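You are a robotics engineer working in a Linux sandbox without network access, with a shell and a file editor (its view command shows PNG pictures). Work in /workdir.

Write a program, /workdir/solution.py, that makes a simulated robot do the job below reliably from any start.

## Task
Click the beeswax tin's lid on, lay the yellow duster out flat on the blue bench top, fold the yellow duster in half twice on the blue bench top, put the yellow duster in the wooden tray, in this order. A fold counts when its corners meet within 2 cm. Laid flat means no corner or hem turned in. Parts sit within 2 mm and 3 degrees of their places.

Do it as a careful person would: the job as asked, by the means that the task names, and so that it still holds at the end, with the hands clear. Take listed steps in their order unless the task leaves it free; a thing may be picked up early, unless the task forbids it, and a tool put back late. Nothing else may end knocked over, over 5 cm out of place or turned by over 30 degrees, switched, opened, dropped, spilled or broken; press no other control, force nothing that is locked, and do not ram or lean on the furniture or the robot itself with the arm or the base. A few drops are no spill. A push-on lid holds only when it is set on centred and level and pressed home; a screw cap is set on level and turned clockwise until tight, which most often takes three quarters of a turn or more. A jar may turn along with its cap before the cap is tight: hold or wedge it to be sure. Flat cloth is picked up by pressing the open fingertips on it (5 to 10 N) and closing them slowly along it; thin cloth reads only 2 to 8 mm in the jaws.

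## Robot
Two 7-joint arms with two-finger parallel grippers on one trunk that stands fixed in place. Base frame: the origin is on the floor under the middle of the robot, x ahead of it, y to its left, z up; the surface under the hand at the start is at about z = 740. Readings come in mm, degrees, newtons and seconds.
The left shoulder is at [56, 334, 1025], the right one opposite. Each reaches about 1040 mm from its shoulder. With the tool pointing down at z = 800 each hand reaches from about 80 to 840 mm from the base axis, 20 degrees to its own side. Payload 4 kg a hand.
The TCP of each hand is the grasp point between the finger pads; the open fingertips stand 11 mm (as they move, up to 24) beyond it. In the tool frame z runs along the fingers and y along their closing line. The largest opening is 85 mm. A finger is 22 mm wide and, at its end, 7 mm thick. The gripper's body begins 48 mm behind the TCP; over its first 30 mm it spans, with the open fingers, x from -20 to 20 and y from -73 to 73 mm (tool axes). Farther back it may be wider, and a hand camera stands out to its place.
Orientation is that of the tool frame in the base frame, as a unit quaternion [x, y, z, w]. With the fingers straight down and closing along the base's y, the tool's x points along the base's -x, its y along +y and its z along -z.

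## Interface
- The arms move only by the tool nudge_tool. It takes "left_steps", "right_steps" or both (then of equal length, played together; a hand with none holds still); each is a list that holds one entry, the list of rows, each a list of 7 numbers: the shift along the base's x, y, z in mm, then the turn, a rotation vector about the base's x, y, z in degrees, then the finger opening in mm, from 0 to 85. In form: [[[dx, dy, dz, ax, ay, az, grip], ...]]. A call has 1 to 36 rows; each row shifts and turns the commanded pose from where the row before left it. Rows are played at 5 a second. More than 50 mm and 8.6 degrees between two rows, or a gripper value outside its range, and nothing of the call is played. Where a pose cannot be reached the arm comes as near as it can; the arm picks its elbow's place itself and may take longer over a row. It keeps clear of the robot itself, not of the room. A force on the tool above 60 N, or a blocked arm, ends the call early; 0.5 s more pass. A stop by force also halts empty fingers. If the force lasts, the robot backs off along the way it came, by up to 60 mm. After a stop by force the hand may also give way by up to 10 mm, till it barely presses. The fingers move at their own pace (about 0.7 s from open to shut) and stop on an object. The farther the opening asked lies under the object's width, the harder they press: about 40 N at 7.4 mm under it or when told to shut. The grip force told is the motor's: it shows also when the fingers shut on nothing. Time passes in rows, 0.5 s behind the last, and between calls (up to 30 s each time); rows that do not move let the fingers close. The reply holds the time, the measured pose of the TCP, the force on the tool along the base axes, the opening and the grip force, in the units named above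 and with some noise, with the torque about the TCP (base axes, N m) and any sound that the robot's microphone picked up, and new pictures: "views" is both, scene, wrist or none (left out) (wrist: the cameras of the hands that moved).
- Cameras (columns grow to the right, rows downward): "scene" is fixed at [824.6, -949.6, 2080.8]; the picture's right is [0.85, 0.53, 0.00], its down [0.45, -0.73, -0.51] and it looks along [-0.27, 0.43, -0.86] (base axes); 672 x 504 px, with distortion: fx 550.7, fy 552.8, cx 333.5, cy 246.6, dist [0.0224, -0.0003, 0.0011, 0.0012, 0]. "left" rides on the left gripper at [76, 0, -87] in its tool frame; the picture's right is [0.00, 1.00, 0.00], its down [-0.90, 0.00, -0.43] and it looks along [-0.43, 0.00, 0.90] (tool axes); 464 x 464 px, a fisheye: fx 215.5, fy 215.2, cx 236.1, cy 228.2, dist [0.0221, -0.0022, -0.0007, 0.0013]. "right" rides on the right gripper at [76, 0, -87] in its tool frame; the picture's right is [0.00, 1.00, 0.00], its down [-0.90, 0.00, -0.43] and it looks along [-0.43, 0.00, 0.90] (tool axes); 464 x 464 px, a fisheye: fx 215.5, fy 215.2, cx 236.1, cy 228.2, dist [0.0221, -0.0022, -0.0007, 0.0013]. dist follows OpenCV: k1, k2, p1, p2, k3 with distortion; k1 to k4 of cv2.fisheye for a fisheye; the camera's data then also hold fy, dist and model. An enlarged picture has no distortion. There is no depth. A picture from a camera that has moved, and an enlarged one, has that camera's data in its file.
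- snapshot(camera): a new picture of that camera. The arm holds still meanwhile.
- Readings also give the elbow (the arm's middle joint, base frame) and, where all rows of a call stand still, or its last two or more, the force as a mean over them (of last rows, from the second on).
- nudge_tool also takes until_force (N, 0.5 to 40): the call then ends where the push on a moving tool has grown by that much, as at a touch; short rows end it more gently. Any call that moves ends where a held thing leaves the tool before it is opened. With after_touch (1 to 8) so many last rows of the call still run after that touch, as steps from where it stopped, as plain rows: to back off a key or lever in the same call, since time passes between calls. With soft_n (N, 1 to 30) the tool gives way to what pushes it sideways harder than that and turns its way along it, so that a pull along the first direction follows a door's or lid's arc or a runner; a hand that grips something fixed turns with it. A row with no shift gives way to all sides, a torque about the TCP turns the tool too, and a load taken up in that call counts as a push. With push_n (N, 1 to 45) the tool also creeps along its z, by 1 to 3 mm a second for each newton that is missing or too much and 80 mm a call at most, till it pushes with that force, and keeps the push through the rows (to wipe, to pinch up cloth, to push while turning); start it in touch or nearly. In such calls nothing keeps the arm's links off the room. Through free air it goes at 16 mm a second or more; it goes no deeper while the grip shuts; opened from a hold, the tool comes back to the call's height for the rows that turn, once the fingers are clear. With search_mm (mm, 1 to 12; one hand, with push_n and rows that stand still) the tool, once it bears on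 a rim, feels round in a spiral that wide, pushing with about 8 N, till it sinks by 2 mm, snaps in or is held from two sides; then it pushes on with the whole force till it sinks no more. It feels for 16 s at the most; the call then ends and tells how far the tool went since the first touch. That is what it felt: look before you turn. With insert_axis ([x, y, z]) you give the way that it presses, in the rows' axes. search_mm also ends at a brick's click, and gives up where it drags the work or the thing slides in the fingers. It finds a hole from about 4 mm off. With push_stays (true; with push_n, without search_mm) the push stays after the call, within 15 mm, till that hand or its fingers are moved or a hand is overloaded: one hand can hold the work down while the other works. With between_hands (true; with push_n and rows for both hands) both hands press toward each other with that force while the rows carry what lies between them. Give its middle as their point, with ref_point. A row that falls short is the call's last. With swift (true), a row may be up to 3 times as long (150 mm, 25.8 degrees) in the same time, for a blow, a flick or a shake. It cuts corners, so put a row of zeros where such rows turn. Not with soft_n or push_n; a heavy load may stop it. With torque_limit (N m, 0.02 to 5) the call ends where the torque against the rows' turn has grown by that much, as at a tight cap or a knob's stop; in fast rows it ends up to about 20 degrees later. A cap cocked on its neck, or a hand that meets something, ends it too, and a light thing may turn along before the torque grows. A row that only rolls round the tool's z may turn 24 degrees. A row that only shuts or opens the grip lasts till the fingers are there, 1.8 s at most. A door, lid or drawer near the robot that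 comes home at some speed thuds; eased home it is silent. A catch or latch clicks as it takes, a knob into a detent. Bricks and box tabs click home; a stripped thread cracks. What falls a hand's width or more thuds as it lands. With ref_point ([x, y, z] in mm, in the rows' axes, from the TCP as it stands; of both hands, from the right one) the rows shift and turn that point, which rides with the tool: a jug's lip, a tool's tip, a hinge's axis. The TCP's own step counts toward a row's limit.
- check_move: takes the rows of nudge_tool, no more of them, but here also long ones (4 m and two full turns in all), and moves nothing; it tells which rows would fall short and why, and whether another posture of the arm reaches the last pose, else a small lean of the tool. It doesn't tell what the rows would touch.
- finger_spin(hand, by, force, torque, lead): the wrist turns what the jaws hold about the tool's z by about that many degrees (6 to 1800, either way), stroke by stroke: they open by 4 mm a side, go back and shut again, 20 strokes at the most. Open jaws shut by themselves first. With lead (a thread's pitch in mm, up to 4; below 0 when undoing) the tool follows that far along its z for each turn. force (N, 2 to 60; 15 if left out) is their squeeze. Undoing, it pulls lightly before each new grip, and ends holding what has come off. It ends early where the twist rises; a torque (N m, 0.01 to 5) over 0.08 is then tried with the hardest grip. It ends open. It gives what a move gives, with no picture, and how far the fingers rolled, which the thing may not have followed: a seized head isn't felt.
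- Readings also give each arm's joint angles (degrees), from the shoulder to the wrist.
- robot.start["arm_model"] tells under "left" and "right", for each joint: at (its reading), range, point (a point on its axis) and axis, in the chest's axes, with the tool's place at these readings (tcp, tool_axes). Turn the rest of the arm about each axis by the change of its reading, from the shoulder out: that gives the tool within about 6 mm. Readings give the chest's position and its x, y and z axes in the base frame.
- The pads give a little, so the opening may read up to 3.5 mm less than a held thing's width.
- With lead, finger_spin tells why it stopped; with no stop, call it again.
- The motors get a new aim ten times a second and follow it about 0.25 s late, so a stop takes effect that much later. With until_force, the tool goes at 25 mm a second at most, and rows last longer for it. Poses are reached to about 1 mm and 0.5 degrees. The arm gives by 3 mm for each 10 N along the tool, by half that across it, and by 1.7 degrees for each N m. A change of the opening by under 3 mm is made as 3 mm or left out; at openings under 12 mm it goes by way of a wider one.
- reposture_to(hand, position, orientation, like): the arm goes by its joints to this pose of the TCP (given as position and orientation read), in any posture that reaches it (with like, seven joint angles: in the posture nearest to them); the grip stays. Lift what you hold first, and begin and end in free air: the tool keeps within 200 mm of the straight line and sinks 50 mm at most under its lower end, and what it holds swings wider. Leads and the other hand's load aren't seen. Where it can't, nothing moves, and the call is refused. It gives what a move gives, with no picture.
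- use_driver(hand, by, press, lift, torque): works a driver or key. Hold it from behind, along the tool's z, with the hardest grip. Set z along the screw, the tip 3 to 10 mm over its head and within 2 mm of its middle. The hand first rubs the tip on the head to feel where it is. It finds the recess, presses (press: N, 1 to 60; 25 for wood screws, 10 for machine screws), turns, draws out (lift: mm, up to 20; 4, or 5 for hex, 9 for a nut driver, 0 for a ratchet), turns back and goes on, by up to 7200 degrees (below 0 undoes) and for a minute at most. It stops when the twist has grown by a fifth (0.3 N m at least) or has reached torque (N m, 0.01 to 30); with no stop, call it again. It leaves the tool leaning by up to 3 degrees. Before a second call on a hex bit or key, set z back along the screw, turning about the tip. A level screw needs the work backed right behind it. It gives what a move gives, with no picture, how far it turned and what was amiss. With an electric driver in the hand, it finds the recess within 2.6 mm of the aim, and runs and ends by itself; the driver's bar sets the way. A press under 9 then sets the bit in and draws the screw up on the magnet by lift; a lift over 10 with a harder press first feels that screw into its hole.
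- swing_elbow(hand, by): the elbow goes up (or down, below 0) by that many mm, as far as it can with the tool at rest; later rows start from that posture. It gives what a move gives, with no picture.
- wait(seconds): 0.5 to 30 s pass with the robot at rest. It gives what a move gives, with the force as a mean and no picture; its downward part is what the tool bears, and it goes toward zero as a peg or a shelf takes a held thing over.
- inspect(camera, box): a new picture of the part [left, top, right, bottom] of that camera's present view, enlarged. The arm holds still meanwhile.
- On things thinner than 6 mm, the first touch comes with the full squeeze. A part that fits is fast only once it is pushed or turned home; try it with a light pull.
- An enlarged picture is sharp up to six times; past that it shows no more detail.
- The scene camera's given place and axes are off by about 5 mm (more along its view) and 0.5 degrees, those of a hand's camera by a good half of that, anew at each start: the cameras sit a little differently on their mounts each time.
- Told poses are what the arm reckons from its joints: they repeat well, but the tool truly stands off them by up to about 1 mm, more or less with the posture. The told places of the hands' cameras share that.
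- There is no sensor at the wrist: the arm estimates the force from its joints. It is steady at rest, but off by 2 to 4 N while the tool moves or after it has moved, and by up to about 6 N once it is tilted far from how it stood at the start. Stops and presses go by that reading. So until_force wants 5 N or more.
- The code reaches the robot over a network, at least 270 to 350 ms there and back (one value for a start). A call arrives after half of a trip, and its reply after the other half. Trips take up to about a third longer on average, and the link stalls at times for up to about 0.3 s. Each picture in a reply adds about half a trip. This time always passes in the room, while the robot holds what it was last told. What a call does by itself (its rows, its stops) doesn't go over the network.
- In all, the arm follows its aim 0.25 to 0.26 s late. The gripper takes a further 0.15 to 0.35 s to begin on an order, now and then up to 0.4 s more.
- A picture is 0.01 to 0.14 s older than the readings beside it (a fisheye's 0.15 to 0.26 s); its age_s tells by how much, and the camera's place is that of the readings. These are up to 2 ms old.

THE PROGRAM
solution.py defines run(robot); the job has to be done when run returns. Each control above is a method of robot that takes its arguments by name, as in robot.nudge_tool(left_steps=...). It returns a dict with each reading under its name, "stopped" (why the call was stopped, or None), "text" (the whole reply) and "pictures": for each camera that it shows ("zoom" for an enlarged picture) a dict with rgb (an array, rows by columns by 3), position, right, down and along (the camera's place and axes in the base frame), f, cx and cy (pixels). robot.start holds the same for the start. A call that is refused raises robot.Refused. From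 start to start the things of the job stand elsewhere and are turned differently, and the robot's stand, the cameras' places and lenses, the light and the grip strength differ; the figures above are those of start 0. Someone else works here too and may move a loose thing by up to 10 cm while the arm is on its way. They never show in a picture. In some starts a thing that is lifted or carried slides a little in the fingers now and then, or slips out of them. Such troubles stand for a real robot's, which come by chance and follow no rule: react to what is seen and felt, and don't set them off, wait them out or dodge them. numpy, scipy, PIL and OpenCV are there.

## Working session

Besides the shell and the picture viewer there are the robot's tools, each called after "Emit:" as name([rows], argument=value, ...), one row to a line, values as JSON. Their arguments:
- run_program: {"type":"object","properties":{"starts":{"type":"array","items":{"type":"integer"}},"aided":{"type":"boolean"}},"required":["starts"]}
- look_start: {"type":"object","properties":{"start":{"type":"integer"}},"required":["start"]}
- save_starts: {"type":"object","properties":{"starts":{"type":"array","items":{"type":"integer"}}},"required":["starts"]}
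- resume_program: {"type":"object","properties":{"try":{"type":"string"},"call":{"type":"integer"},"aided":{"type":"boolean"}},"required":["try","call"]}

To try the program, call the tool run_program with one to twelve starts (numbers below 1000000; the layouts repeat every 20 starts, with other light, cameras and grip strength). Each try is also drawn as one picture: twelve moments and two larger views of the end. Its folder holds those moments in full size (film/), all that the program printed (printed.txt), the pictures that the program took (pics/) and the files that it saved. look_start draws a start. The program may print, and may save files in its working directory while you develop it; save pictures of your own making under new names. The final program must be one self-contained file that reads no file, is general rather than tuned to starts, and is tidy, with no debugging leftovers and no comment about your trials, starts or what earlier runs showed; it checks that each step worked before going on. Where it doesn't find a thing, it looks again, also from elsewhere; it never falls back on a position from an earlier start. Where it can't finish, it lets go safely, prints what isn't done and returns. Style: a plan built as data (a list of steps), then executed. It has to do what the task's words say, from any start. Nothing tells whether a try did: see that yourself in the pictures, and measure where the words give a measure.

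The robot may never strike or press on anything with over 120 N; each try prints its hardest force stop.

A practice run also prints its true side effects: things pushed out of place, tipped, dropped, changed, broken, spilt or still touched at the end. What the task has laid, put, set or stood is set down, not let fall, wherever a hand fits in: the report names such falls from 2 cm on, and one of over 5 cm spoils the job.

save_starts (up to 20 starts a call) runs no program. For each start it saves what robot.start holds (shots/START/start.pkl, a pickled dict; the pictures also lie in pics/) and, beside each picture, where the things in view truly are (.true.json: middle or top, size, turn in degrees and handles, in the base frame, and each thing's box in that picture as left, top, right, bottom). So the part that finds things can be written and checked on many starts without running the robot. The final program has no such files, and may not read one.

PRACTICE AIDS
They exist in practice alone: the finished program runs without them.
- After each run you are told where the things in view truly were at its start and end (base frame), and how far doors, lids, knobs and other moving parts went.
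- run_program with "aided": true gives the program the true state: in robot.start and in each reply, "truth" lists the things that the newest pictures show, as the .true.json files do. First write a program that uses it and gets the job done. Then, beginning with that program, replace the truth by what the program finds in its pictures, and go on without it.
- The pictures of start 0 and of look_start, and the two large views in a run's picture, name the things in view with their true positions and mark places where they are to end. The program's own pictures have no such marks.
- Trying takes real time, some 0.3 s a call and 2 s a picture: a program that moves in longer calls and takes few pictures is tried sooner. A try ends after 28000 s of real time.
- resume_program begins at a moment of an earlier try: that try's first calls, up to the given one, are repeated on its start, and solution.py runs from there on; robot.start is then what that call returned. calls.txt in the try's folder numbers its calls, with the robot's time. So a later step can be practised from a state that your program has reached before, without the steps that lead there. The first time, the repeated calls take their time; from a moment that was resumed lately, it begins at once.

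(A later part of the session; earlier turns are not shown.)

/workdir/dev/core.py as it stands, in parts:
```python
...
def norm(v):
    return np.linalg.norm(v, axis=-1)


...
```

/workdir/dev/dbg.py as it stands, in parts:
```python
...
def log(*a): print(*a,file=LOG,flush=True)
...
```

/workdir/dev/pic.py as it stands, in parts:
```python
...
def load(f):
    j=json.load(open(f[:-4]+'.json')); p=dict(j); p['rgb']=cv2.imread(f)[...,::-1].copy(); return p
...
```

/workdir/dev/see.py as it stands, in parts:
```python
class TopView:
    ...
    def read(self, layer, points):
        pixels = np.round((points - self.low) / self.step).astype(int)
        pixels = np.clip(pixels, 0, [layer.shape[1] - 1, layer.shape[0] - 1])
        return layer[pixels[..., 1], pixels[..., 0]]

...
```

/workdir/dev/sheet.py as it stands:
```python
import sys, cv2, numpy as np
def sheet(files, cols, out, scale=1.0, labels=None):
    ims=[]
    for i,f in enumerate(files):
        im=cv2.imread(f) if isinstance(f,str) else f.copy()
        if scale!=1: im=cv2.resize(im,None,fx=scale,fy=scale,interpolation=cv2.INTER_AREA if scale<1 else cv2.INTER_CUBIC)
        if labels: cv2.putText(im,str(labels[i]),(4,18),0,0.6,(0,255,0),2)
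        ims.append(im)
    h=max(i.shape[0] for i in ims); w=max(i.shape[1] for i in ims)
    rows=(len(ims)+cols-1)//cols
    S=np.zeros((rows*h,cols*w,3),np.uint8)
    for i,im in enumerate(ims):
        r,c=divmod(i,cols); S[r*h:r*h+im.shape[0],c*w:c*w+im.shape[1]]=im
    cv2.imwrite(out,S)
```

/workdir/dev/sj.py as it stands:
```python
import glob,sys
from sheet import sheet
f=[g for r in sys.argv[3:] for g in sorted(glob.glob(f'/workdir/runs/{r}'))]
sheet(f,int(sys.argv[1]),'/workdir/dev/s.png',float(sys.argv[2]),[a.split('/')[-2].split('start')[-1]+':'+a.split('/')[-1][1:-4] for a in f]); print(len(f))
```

View /workdir/dev/s.png

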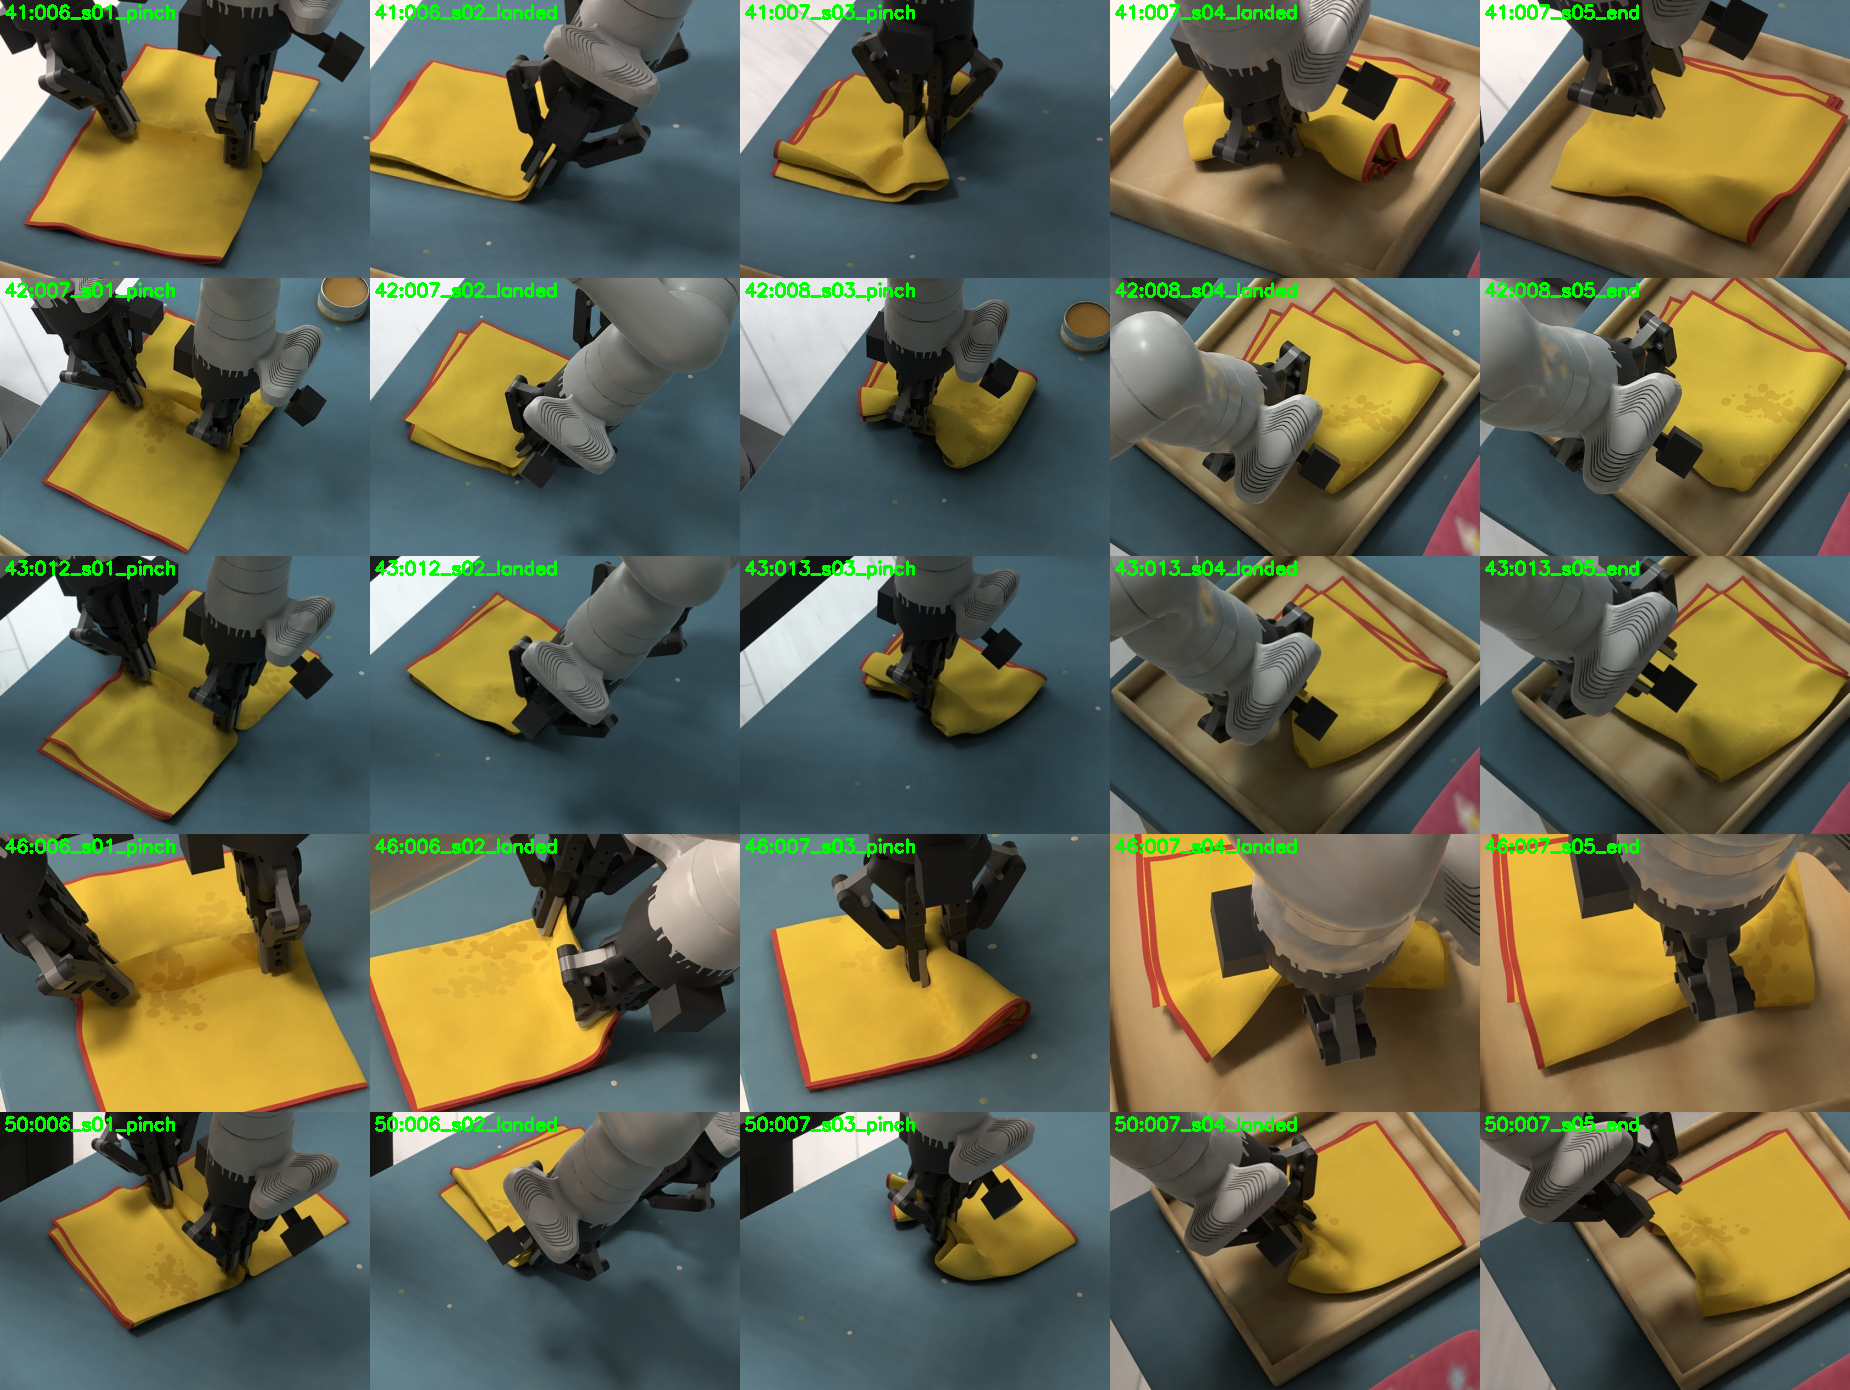

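```bash
cd /workdir/dev; cat > t15.py <<'E'
import pickle,glob,cv2,numpy as np
ims=[]
for n in (41,42,43,44,45,46,47,49,50,51):
    f=sorted(glob.glob(f'/workdir/runs/045_start{n}/x*_wrist.pk'))[0]
    pics,poses,T=pickle.load(open(f,'rb'))
    row=[]
    for h in ('left','right'):
        im=pics[h]['rgb'][100:400,82:382].copy()
        cv2.putText(im,f'{n} {h} lean {np.hypot(*poses[h][2]):.0f}',(4,16),0,0.5,(0,255,0),1)
        row.append(im)
    ims.append(np.hstack(row))
rows=[np.hstack(ims[i:i+3]+[np.zeros_like(ims[0])]*(3-len(ims[i:i+3]))) for i in range(0,10,3)]
cv2.imwrite('s.png',np.vstack(rows)[...,::-1])
E
python3 t15.py; grep -h -A1 'once 1' ../runs/045_start*/log.txt | grep -o 'top [0-9.]*' | tr '\n' ' '; echo; grep -h -A1 'twice 1' ../runs/045_start*/log.txt | grep -o 'top [0-9.]*' | tr '\n' ' '; grep -h SPREAD ../runs/045_start*/log.txt | tr '\n' ' '
```

```text
top 748.0 top 748.0 top 752.0 top 747.0 top 749.0 top 747.0 top 749.0 top 755.0 top 747.0 top 749.0 
top 766.0 top 768.0 top 772.0 top 762.0 top 783.0 top 767.0 top 763.0 top 767.0 top 779.0    SPREAD 62    SPREAD 70    SPREAD 9    SPREAD 35    SPREAD 26    SPREAD 26    SPREAD 70    SPREAD 999    SPREAD 14    SPREAD 53    SPREAD 999    SPREAD 7    SPREAD 14    SPREAD 73    SPREAD 30    SPREAD 42    SPREAD 68    SPREAD 3    SPREAD 76    SPREAD 67    SPREAD 68    SPREAD 71    SPREAD 67    SPREAD 46    SPREAD 74    SPREAD 28    SPREAD 15    SPREAD 71    SPREAD 143    SPREAD 64 
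```

View /workdir/dev/s.png

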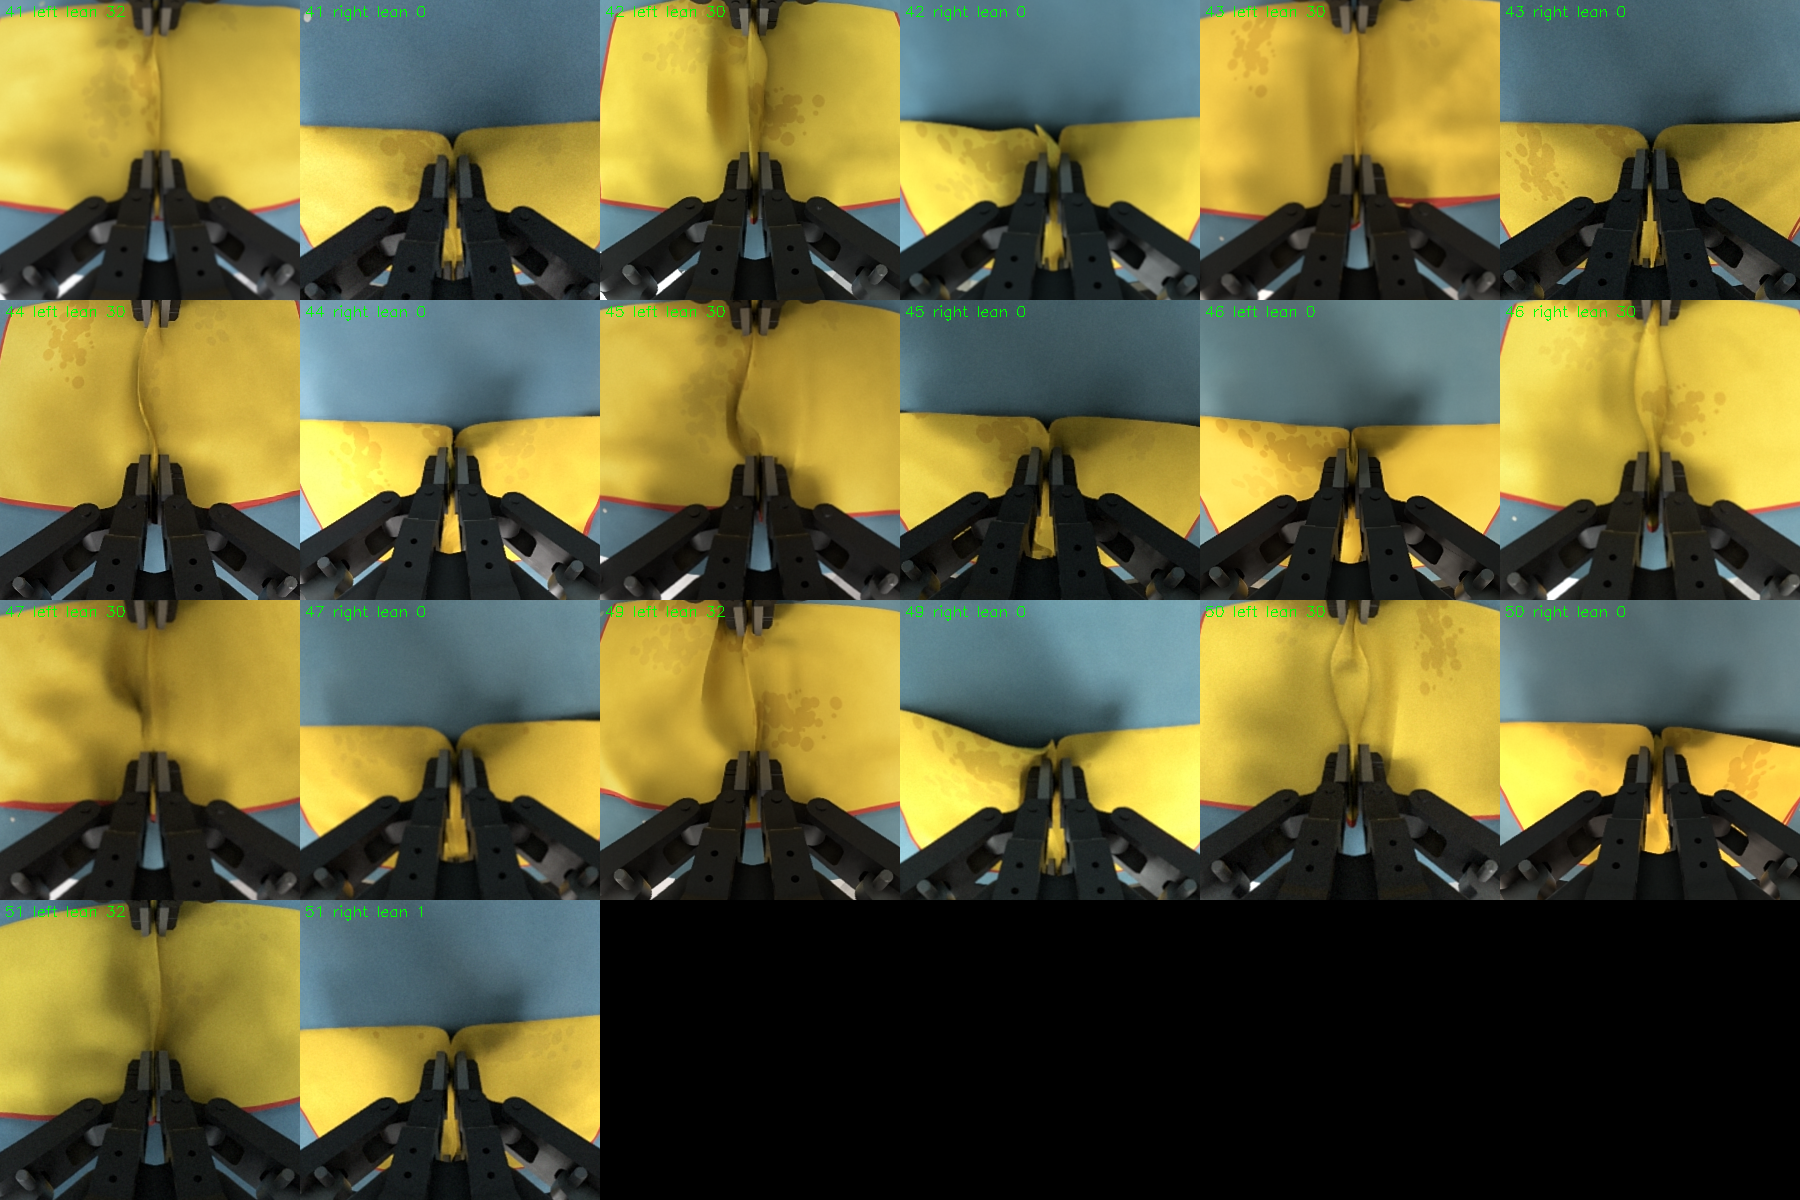

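```bash
cd /workdir/dev; python3 sj.py 3 0.95 '045_start47/x*pinch.jpg' '045_start51/x*pinch.jpg' '045_start49/x*pinch.jpg' '045_start42/x007*pinch.jpg' '045_start44/x010*pinch.jpg' '045_start45/x008*pinch.jpg' '045_start43/x012*pinch.jpg' '045_start50/x006*pinch.jpg' '045_start46/x006*pinch.jpg'
```

```text
9
```

View /workdir/dev/s.png

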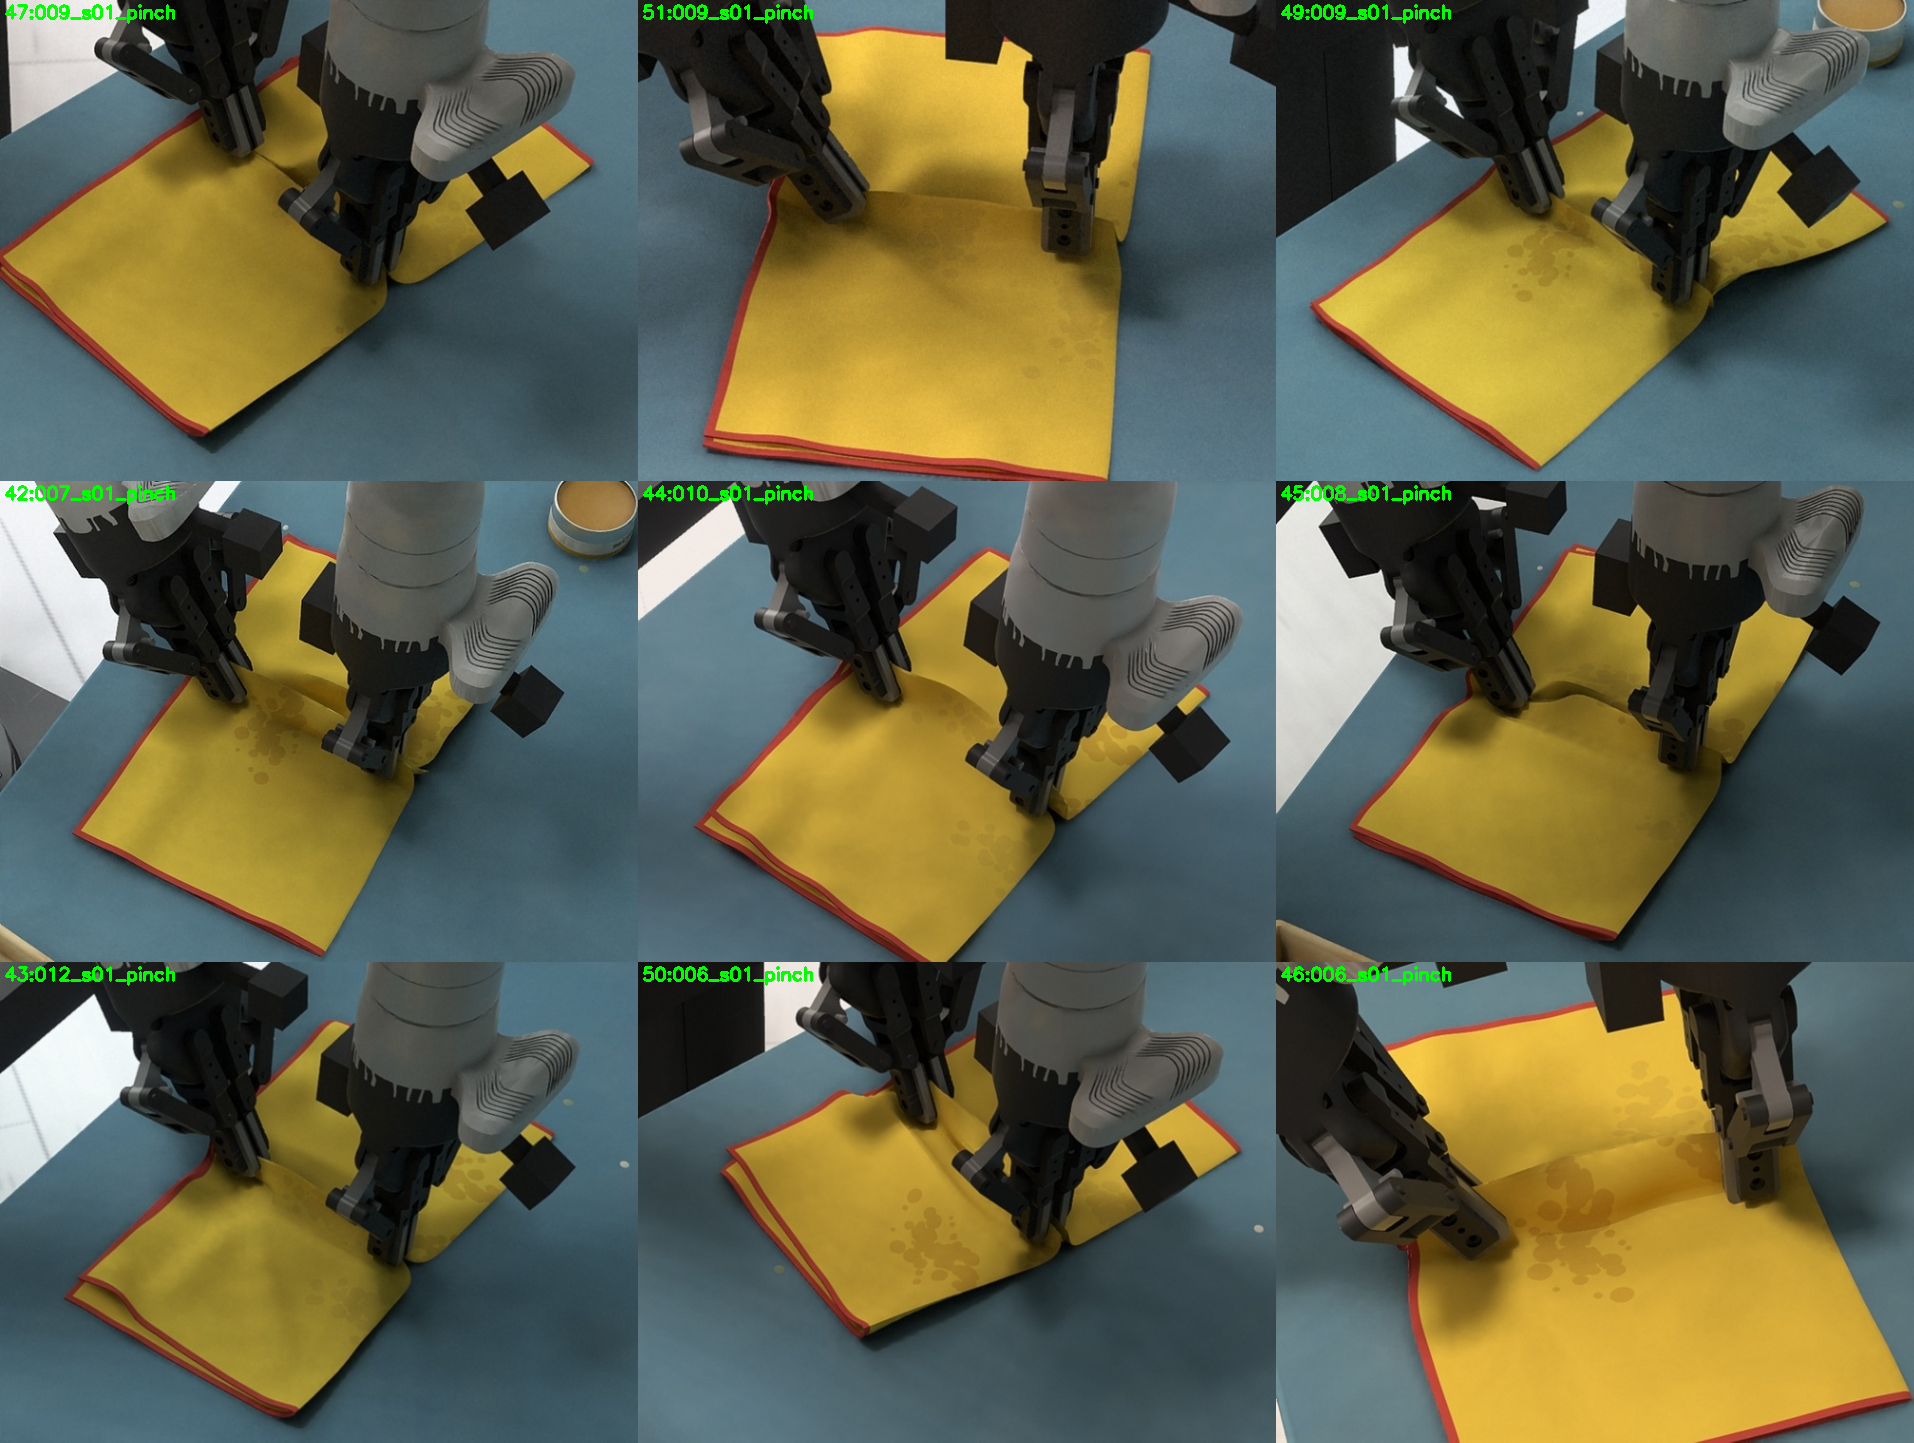

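```bash
cd /workdir/runs; for n in 41 43 45 47 49 51 42 44 46 50; do echo "== $n"; awk '/VARIANT/{f=1} f{print} /SPY landed/{if(f)exit}' 045_start$n/log.txt | grep -E '^\[(press_on|pinch|follow)' | sed -E 's/real=[0-9]+ //; s/ T\[[^]]*\]//g; s/ \[ *-?[0-9]+ +-?[0-9]+ +-?[0-9]+ +-?[0-9]+ +-?[0-9]+ +-?[0-9]+ +-?[0-9]+\]//g; s/ +/ /g' | tail -n +3; done
```

```text
== 41
[press_on] t=211.2 #108 l:[409.6, 35.6, 764.9] F[0.8, -0.1, 10.2] g47.5/2.8 r:[522.2, 37.5, 763.2] F[-0.5, -0.8, 10.2] g49.7/0.8
[pinch] t=218.1 #109 l:[410.3, 38.3, 767.9] F[1.5, 3.1, 14.5] g5.9/13.3 r:[523.4, 37.9, 766.6] F[-0.6, -0.1, 11.0] g4.9/7.8
[pinch] t=219.8 #110 l:[407.8, 36.4, 768.8] F[2.6, 0.0, -0.2] g2.4/34.3 r:[521.1, 36.6, 766.7] F[-0.5, 1.1, 1.9] g4.9/8.8
[pinch] t=221.3 #111 l:[407.8, 36.5, 768.7] F[2.4, 0.1, -0.4] g2.4/35.3 r:[521.2, 36.1, 766.7] F[-0.7, 1.3, 1.7] g5.7/1.3
[pinch] t=222.8 #112 l:[407.8, 36.5, 768.7] F[2.5, 0.0, -0.4] g2.4/34.5 r:[521.0, 36.1, 766.6] F[-0.6, 0.9, 1.6] g3.5/35.2
[follow] t=232.6 #116 l:[535.7, 93.3, 777.5] F[-1.4, -0.5, -0.8] g2.4/34.6 r:[536.5, -21.5, 774.2] F[1.2, 2.2, 0.3] g3.5/34.7
== 43
[press_on] t=408.7 #211 l:[375.3, -41.1, 764.7] F[-1.0, 1.6, 10.0] g50.8/1.5 r:[489.8, -38.5, 763.1] F[-1.2, -1.3, 10.8] g48.3/3.5
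[pinch] t=415.6 #212 l:[375.4, -43.0, 768.1] F[0.8, 0.7, 13.3] g5.5/18.4 r:[491.1, -38.6, 765.9] F[0.6, -0.4, 9.8] g3.7/4.7
[pinch] t=417.4 #213 l:[374.8, -39.6, 769.1] F[0.7, 1.9, 2.2] g2.8/24.6 r:[488.9, -39.7, 766.2] F[1.5, 0.6, 0.2] g3.7/4.6
[pinch] t=419.0 #214 l:[374.7, -39.6, 769.1] F[0.8, 1.9, 2.4] g2.8/24.7 r:[488.8, -39.8, 766.3] F[1.3, -0.1, 0.2] g4.8/0.0
[pinch] t=420.4 #215 l:[374.7, -39.6, 769.1] F[0.9, 1.9, 2.3] g2.8/24.1 r:[488.8, -39.9, 766.2] F[1.4, 0.0, 0.0] g2.8/24.8
[follow] t=430.1 #219 l:[487.0, 63.7, 778.0] F[1.4, 1.1, 1.7] g2.8/24.7 r:[487.9, -52.8, 775.4] F[-1.5, 0.6, 0.2] g2.3/25.2
== 45
[press_on] t=305.7 #153 l:[403.0, -5.4, 765.6] F[-3.5, 0.5, 9.6] g50.8/1.0 r:[517.8, -2.6, 762.7] F[-4.3, -0.9, 10.2] g50.0/2.2
[pinch] t=312.5 #154 l:[404.8, -6.9, 768.4] F[0.4, -2.6, 14.2] g7.2/9.3 r:[518.8, -0.7, 765.9] F[-1.5, 0.9, 11.4] g4.3/30.9
[pinch] t=314.3 #155 l:[403.5, -4.4, 769.6] F[1.6, -2.2, 2.2] g2.9/30.7 r:[517.4, -2.2, 766.1] F[-1.4, 0.1, 1.5] g4.3/30.5
[follow] t=323.8 #159 l:[534.7, 93.6, 777.6] F[-2.3, -1.5, 1.5] g2.9/30.7 r:[535.8, -23.8, 773.5] F[-2.6, -0.2, -1.0] g4.0/30.9
== 47
[press_on] t=333.1 #172 l:[412.6, -41.8, 765.0] F[-2.9, 1.6, 11.1] g51.2/3.4 r:[527.0, -39.7, 762.4] F[-1.7, -0.8, 11.7] g50.8/2.0
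[pinch] t=340.0 #173 l:[414.6, -41.1, 768.2] F[2.4, 2.1, 14.2] g5.6/6.6 r:[528.5, -38.2, 765.6] F[-2.7, 0.8, 11.9] g5.6/6.1
[pinch] t=341.7 #174 l:[412.2, -40.3, 769.6] F[0.9, 0.5, 2.0] g2.0/40.7 r:[526.3, -39.1, 766.1] F[1.1, 0.9, 2.8] g5.2/4.8
[pinch] t=342.8 #175 l:[412.2, -40.3, 769.6] F[0.7, 0.5, 2.0] g2.0/39.5 r:[526.3, -39.1, 766.1] F[1.2, 1.0, 2.9] g5.2/5.1
[pinch] t=348.7 #176 l:[412.1, -40.3, 769.6] F[0.9, 0.4, 2.0] g2.0/39.8 r:[526.3, -39.1, 766.1] F[1.2, 1.0, 2.9] g5.2/5.4
[pinch] t=349.7 #177 l:[412.1, -40.3, 769.6] F[0.8, 0.5, 2.0] g2.0/40.0 r:[526.3, -39.1, 766.1] F[1.2, 0.9, 2.9] g5.2/4.8
[pinch] t=355.6 #178 l:[412.1, -40.3, 769.6] F[0.7, 0.4, 2.1] g2.0/39.7 r:[526.3, -39.1, 766.1] F[1.3, 1.0, 2.9] g5.2/5.2
[follow] t=364.8 #182 l:[534.8, 63.5, 775.9] F[-1.8, 0.4, 2.8] g2.0/39.5 r:[536.1, -53.9, 775.2] F[1.3, 3.7, 0.4] g3.6/40.0
== 49
[press_on] t=313.3 #163 l:[406.7, -160.7, 765.2] F[-2.4, -0.3, 10.9] g51.2/2.6 r:[521.0, -156.8, 762.4] F[-2.1, -0.6, 10.5] g50.8/1.1
[pinch] t=320.1 #164 l:[409.6, -160.8, 767.9] F[1.1, -1.0, 12.6] g4.1/35.8 r:[522.5, -156.0, 766.1] F[-0.4, -0.2, 10.9] g6.8/12.1
[pinch] t=322.1 #165 l:[408.6, -160.1, 768.0] F[1.2, -3.1, 3.1] g4.1/35.6 r:[520.2, -157.3, 768.1] F[0.1, -0.2, 2.5] g5.3/5.6
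[pinch] t=323.6 #166 l:[408.6, -160.1, 768.0] F[1.3, -3.1, 3.1] g4.1/35.7 r:[520.1, -157.2, 767.8] F[-0.1, 0.5, 2.6] g6.5/0.8
[pinch] t=325.0 #167 l:[408.6, -160.1, 768.0] F[1.3, -3.1, 3.0] g4.1/35.5 r:[520.2, -157.2, 767.9] F[-0.5, 0.5, 3.1] g3.6/35.9
[follow] t=333.6 #171 l:[530.8, -55.5, 776.0] F[0.4, -1.5, 1.5] g3.6/36.1 r:[531.2, -172.6, 774.2] F[-1.0, 1.6, 1.9] g3.6/35.7
== 51
[press_on] t=356.6 #165 l:[372.7, -186.2, 764.9] F[-1.4, -1.2, 10.6] g51.3/2.5 r:[486.6, -185.0, 762.4] F[-3.4, -1.3, 11.2] g50.8/1.9
[pinch] t=360.8 #166 l:[374.7, -187.7, 767.7] F[1.1, -4.6, 14.2] g3.7/43.7 r:[488.3, -185.6, 765.6] F[-1.7, -2.2, 13.1] g3.7/44.3
[pinch] t=362.0 #167 l:[374.1, -184.3, 768.3] F[1.1, -1.2, 4.8] g2.1/43.7 r:[485.7, -185.7, 766.3] F[-0.1, -0.9, -0.2] g3.7/43.6
[follow] t=371.0 #171 l:[435.5, -81.4, 774.8] F[0.2, -3.4, 0.7] g2.1/43.7 r:[435.8, -197.2, 775.0] F[-2.5, 2.1, 1.4] g3.7/44.0
== 42
[press_on] t=240.6 #125 l:[458.0, -116.2, 758.3] F[-3.1, 0.5, 6.7] g79.2/2.1 r:[569.3, -113.7, 755.0] F[-2.5, -0.3, 7.9] g78.8/1.6
[pinch] t=245.3 #126 l:[456.6, -117.2, 767.8] F[0.7, -1.5, 9.6] g4.4/22.5 r:[569.6, -114.5, 765.9] F[-1.7, -2.0, 7.2] g4.0/22.6
[pinch] t=246.5 #127 l:[454.7, -115.1, 768.3] F[1.3, -1.5, 2.3] g4.0/23.3 r:[567.8, -114.2, 766.8] F[-2.2, 0.6, -0.9] g3.6/22.9
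[follow] t=255.1 #131 l:[569.0, -13.6, 777.7] F[-0.4, -4.4, -2.5] g4.0/22.1 r:[570.7, -127.5, 775.6] F[-1.6, 1.6, -0.2] g3.6/22.9
== 44
[press_on] t=393.9 #189 l:[373.1, -39.5, 758.9] F[-2.9, 1.5, 6.7] g78.7/2.1 r:[489.1, -38.8, 755.4] F[-1.1, 0.0, 7.8] g78.7/2.6
[pinch] t=398.5 #190 l:[371.0, -39.0, 768.4] F[0.4, 3.0, 9.9] g3.4/40.2 r:[490.0, -37.4, 766.1] F[-0.7, 0.8, 7.3] g3.4/39.9
[pinch] t=399.8 #191 l:[369.0, -39.4, 771.3] F[0.4, 0.2, -0.2] g3.0/40.1 r:[488.8, -39.7, 767.1] F[-1.0, 2.3, -1.0] g3.4/39.6
[follow] t=409.4 #195 l:[420.9, 64.2, 777.9] F[-0.4, -0.1, 2.4] g3.0/40.0 r:[422.1, -53.2, 775.5] F[-1.0, 0.9, 1.3] g3.4/39.9
== 46
[press_on] t=210.0 #107 l:[576.8, -40.2, 755.3] F[-3.2, -0.8, 6.0] g78.9/2.6 r:[462.6, -38.5, 759.3] F[-2.8, -1.5, 6.4] g78.9/1.1
[pinch] t=216.9 #108 l:[579.0, -40.7, 766.0] F[-1.3, -0.3, 7.2] g3.5/42.9 r:[460.6, -37.3, 768.4] F[-0.3, 0.9, 9.6] g5.5/9.2
[pinch] t=218.1 #109 l:[577.2, -40.4, 766.1] F[-1.3, -0.4, 2.1] g3.5/42.4 r:[459.1, -38.9, 769.9] F[-0.1, 0.8, 0.8] g5.2/8.2
[pinch] t=219.7 #110 l:[577.3, -40.4, 766.1] F[-1.2, -0.5, 2.2] g3.5/43.2 r:[459.1, -38.9, 769.9] F[-0.4, 0.6, 0.6] g5.2/5.7
[pinch] t=225.5 #111 l:[577.3, -40.4, 766.1] F[-1.2, -0.5, 2.1] g3.5/42.6 r:[459.1, -38.9, 770.0] F[-0.4, 0.8, 0.5] g5.2/5.7
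[pinch] t=226.6 #112 l:[577.3, -40.4, 766.1] F[-1.3, -0.5, 2.2] g3.5/42.9 r:[459.1, -38.9, 770.0] F[-0.4, 0.7, 0.5] g5.2/5.7
[pinch] t=232.4 #113 l:[577.3, -40.4, 766.1] F[-1.3, -0.5, 2.2] g3.5/42.5 r:[459.1, -38.9, 770.0] F[-0.4, 0.7, 0.6] g5.2/5.0
[follow] t=241.1 #117 l:[572.7, 53.2, 774.0] F[-2.1, -0.8, -0.9] g3.5/43.0 r:[572.8, -64.0, 777.6] F[-1.1, 1.4, -0.7] g5.2/5.3
== 50
[press_on] t=213.5 #111 l:[376.9, -42.8, 758.0] F[-1.3, 1.2, 7.2] g78.8/2.1 r:[489.1, -40.9, 754.9] F[-2.2, -0.6, 7.5] g79.2/3.4
[pinch] t=220.3 #112 l:[376.3, -42.2, 767.6] F[0.6, -0.9, 9.2] g4.8/34.7 r:[490.8, -39.8, 765.9] F[1.1, 0.7, 8.0] g8.0/11.4
[pinch] t=221.6 #113 l:[374.1, -41.9, 769.1] F[0.3, 0.6, 0.5] g4.4/34.5 r:[488.8, -42.2, 767.2] F[-0.5, 0.0, -0.6] g8.0/10.6
[pinch] t=223.2 #114 l:[373.9, -41.9, 769.0] F[0.3, 0.6, 0.6] g4.4/34.6 r:[488.8, -42.0, 767.5] F[-0.2, -0.2, -0.8] g9.7/3.8
[pinch] t=224.6 #115 l:[374.0, -41.9, 769.0] F[0.4, 0.6, 0.6] g4.4/34.5 r:[488.8, -41.9, 767.3] F[0.2, 0.2, -0.7] g6.8/25.5
[pinch] t=226.1 #116 l:[373.9, -41.9, 769.0] F[0.3, 0.6, 0.6] g4.4/34.2 r:[488.8, -41.9, 767.4] F[0.5, 0.3, -0.8] g8.4/8.7
[pinch] t=227.1 #117 l:[374.0, -41.9, 769.0] F[0.3, 0.6, 0.6] g4.4/35.3 r:[488.7, -41.9, 767.4] F[0.5, 0.3, -0.7] g6.5/26.7
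[follow] t=235.7 #121 l:[476.3, 62.7, 778.3] F[0.6, -0.9, 2.6] g4.0/35.2 r:[477.9, -52.1, 774.8] F[0.9, 0.6, -1.9] g6.5/26.5
```

```bash
cd /workdir/dev
cat t14.py ld.py; cat draw.py | head -40
```

```text
from ld import *
import os
np.set_printoptions(precision=0)
R=[];ims=[];L=[]
for f in sorted(glob.glob('/workdir/runs/04[2-9]_start*/x*look.pkl')):
    _,_,T=pickle.load(open(f,'rb')); t=T['yellow duster']; c=np.array(t['own_corners']); d=max(norm(a-b) for a in c for b in c)
    if d<66:
        D,B,T=ld(f); R.append((d,f,D))
for d,f,D in sorted(R,key=lambda r:r[0]):
    s=D.corner_spread(); print(f.split('/')[-2][:3],lab(f),'true %.0f'%d,'tray' if D.centre[1]<-280 else 'bench',np.round(s).tolist() if np.ndim(s) else s,'twice',D.folded_twice(),'area %.2f'%(D.area/DUSTER**2))
    ims.append(draw(D)); L.append(lab(f)+' %.0f'%d)
grid(ims,8,(235,235),L)
import sys,glob,pickle,time; sys.path.insert(0,'/workdir')
from solution import *
np.set_printoptions(precision=0, suppress=True, linewidth=200)
def ld(f):
    (pics,a,k),b,T=pickle.load(open(f,'rb'))
    B=Bench.__new__(Bench); B.__dict__.update(b); B.view=TopView([pics[0]],Bench.LOW,Bench.HIGH,Bench.STEP)
    return Duster(TopView(pics,*a,**k),B),B,T
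def files(*specs):
    f=[]
    for r in specs:
        r,*rg=r.split(':'); g=sorted(glob.glob(f'/workdir/runs/{r}/x*look.pkl'))
        f+=[g[int(i)-1] for i in rg[0].split(',')] if len(rg)==1 else g[int(rg[0])-1:int(rg[1])] if rg else g
    return f
def up(im): return np.ascontiguousarray(im.transpose(1,0,2)[::-1,::-1])
def grid(ims,cols,size,labels,out='/workdir/dev/s.png'):
    rows=(len(ims)+cols-1)//cols; o=np.zeros((rows*size[1],cols*size[0],3),np.uint8)
    for i,(im,l) in enumerate(zip(ims,labels)):
        k=min(size[0]/im.shape[1],size[1]/im.shape[0],1); im=cv2.resize(im,None,fx=k,fy=k,interpolation=cv2.INTER_AREA); cv2.putText(im,l,(2,14),0,0.5,(255,255,255),2)
        y,x=i//cols*size[1],i%cols*size[0]; o[y:y+im.shape[0],x:x+im.shape[1]]=im[:size[1],:size[0]]
    cv2.imwrite(out,o[...,::-1])
def lab(f): return f.split('/')[-2].split('start')[-1]+':'+f.split('/')[-1][1:4]
def draw(D,marks=()):
    v=D.view; im=v.rgb.copy(); px=lambda p:tuple(int(a) for a in np.round((np.asarray(p)[:2]-v.low)/v.step))
    im[D.seams&~D.red]=(255,0,255)
    for h in D.hems():
        r=h.points; n=np.array([across(unit(b-a)) for a,b in zip(r[:-1],r[1:])])*-6
        cv2.polylines(im,[np.array([px(p) for p in r[1:]+n])],False,(255,255,255),2)
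    for p,l in D.hem_corners: cv2.line(im,px(p),px(p-heading(l.mean())*20),(0,255,0),3)
    for p,q in marks: cv2.line(im,px(p),px(q),(0,0,0),2); cv2.circle(im,px(q),5,(0,0,0),2)
    im=np.ascontiguousarray(im.transpose(1,0,2)[::-1,::-1])
    c=D.corners(); cv2.putText(im,f'{D.area/DUSTER**2:.2f} {D.hemmed.mean():.2f} {D.lies_flat():d}{D.folded_once():d}{D.folded_twice():d} '+' '.join(f'{a:.0f}' for a in norm(c-np.roll(c,1,0))),(5,im.shape[0]-8),0,0.7,(255,255,255),2)
    return im
```

```bash
cd /workdir/dev; cat > t16.py <<'E'
import re,glob,ast,numpy as np,sys
for run in ('042','044','045'):
  for d in sorted(glob.glob(f'/workdir/runs/{run}_start*')):
    L=open(d+'/log.txt').read().split('\n'); out=[]
    for i,l in enumerate(L):
        if 'SEEN' in l and (' flat 1' in l or ' once 1' in l) and 'cloth [[' in L[i+1]:
            c=np.array([float(x) for x in re.findall(r'-?\d+\.?\d*',l.split('] [')[-1])]).reshape(4,2)
            t=np.array(ast.literal_eval(L[i+1].split('cloth ')[1].split(' top')[0]),float)[:,:2]+0.0
            if ' flat 1' in l: e=c.mean(0)-t.mean(0); out.append('F%s'%np.round(e,1))
            else:
                near=np.array([c[np.argmin(np.linalg.norm(c-p,axis=1))] for p in t]); out.append('O%s'%np.round((near-t).mean(0),1))
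    print(d[-11:],*out)
E
python3 t16.py
```

```text
/042_start0 F[0.6 0.3] F[1.9 0.6] O[ 1.4 -1.3]
/042_start1 F[-1.2 -1.6] F[-1.8  0.4] O[-3.6  1.5]
042_start10 F[ 2.5 -0.6] O[-1.6  0.1] F[-0.3 -2. ]
042_start11 F[3.1 0.4]
042_start13 F[ 0.8 -0.8] O[-1.1 -4.9] F[ 0.5 -1.2] O[-0.3 -1.5]
042_start14 F[ 0.4 -0.4] F[ 1.7 -0.6] O[-0.1 -1.2] F[-0.9  2.2] O[-1.1 -0.2]
042_start18 F[2.  0.3] O[-3.2  7.8]
042_start19 F[-0.4  3.8] O[-3.6 -1.5]
/042_start2
/042_start3
/042_start4 F[-1.4  0. ] O[-5.1  2.9]
/042_start8
044_start23 F[-2.4 -4.9] O[-4.7 -4.2]
044_start24 F[ 6.6 -3.1] O[ 5.3 -4.2]
044_start25 F[-2.2 -0.4]
044_start26 F[-2.2 -1.4] O[-1.4 -0.7]
044_start27 F[ 2.7 -0.8] O[3.7 0.5]
044_start28 F[1.3 0.4] O[-1.1 -1.7]
044_start30 F[-0.3 -0.2] O[-0.3  0. ] F[ 5.1 -2.2] O[-2.6 -0.5]
044_start31 F[-2.9 -3.8] O[-2.9 -0.5]
044_start33 F[0.7 4. ] O[0.4 3.7]
044_start34 F[ 3.3 -1.3] O[ 3.9 -1.2]
044_start35 F[-2.5  6.1] O[-3.6  3.7]
044_start38 F[1.3 0.4] O[ 0.9 -1.5]
045_start40 F[ 2.1 -0.3] F[2.  0.1]
045_start41 F[ 3.1 -0.8] O[ 0.9 -0.5]
045_start42 F[-1.7  3.9] O[0.2 4.3]
045_start43 F[-0.6  1.1] O[-2.3  0.9]
045_start44 F[-1.7 -0.2] O[-2.2 -1.8]
045_start45 F[-3.1 -4.4] O[-4.7 -5. ]
045_start46 F[ 2.1 -0.4] O[ 0.4 -1. ]
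045_start47 F[0.1 1.3] O[-0.1 -0.1]
045_start48 F[1.4 1.3]
045_start49 F[1.6 2. ] O[-1.6  0.2]
045_start50 F[ 4.  -2.5] O[ 0.7 -4.2]
045_start51 F[-1.4  1.9] O[-1.2  1.8]
```

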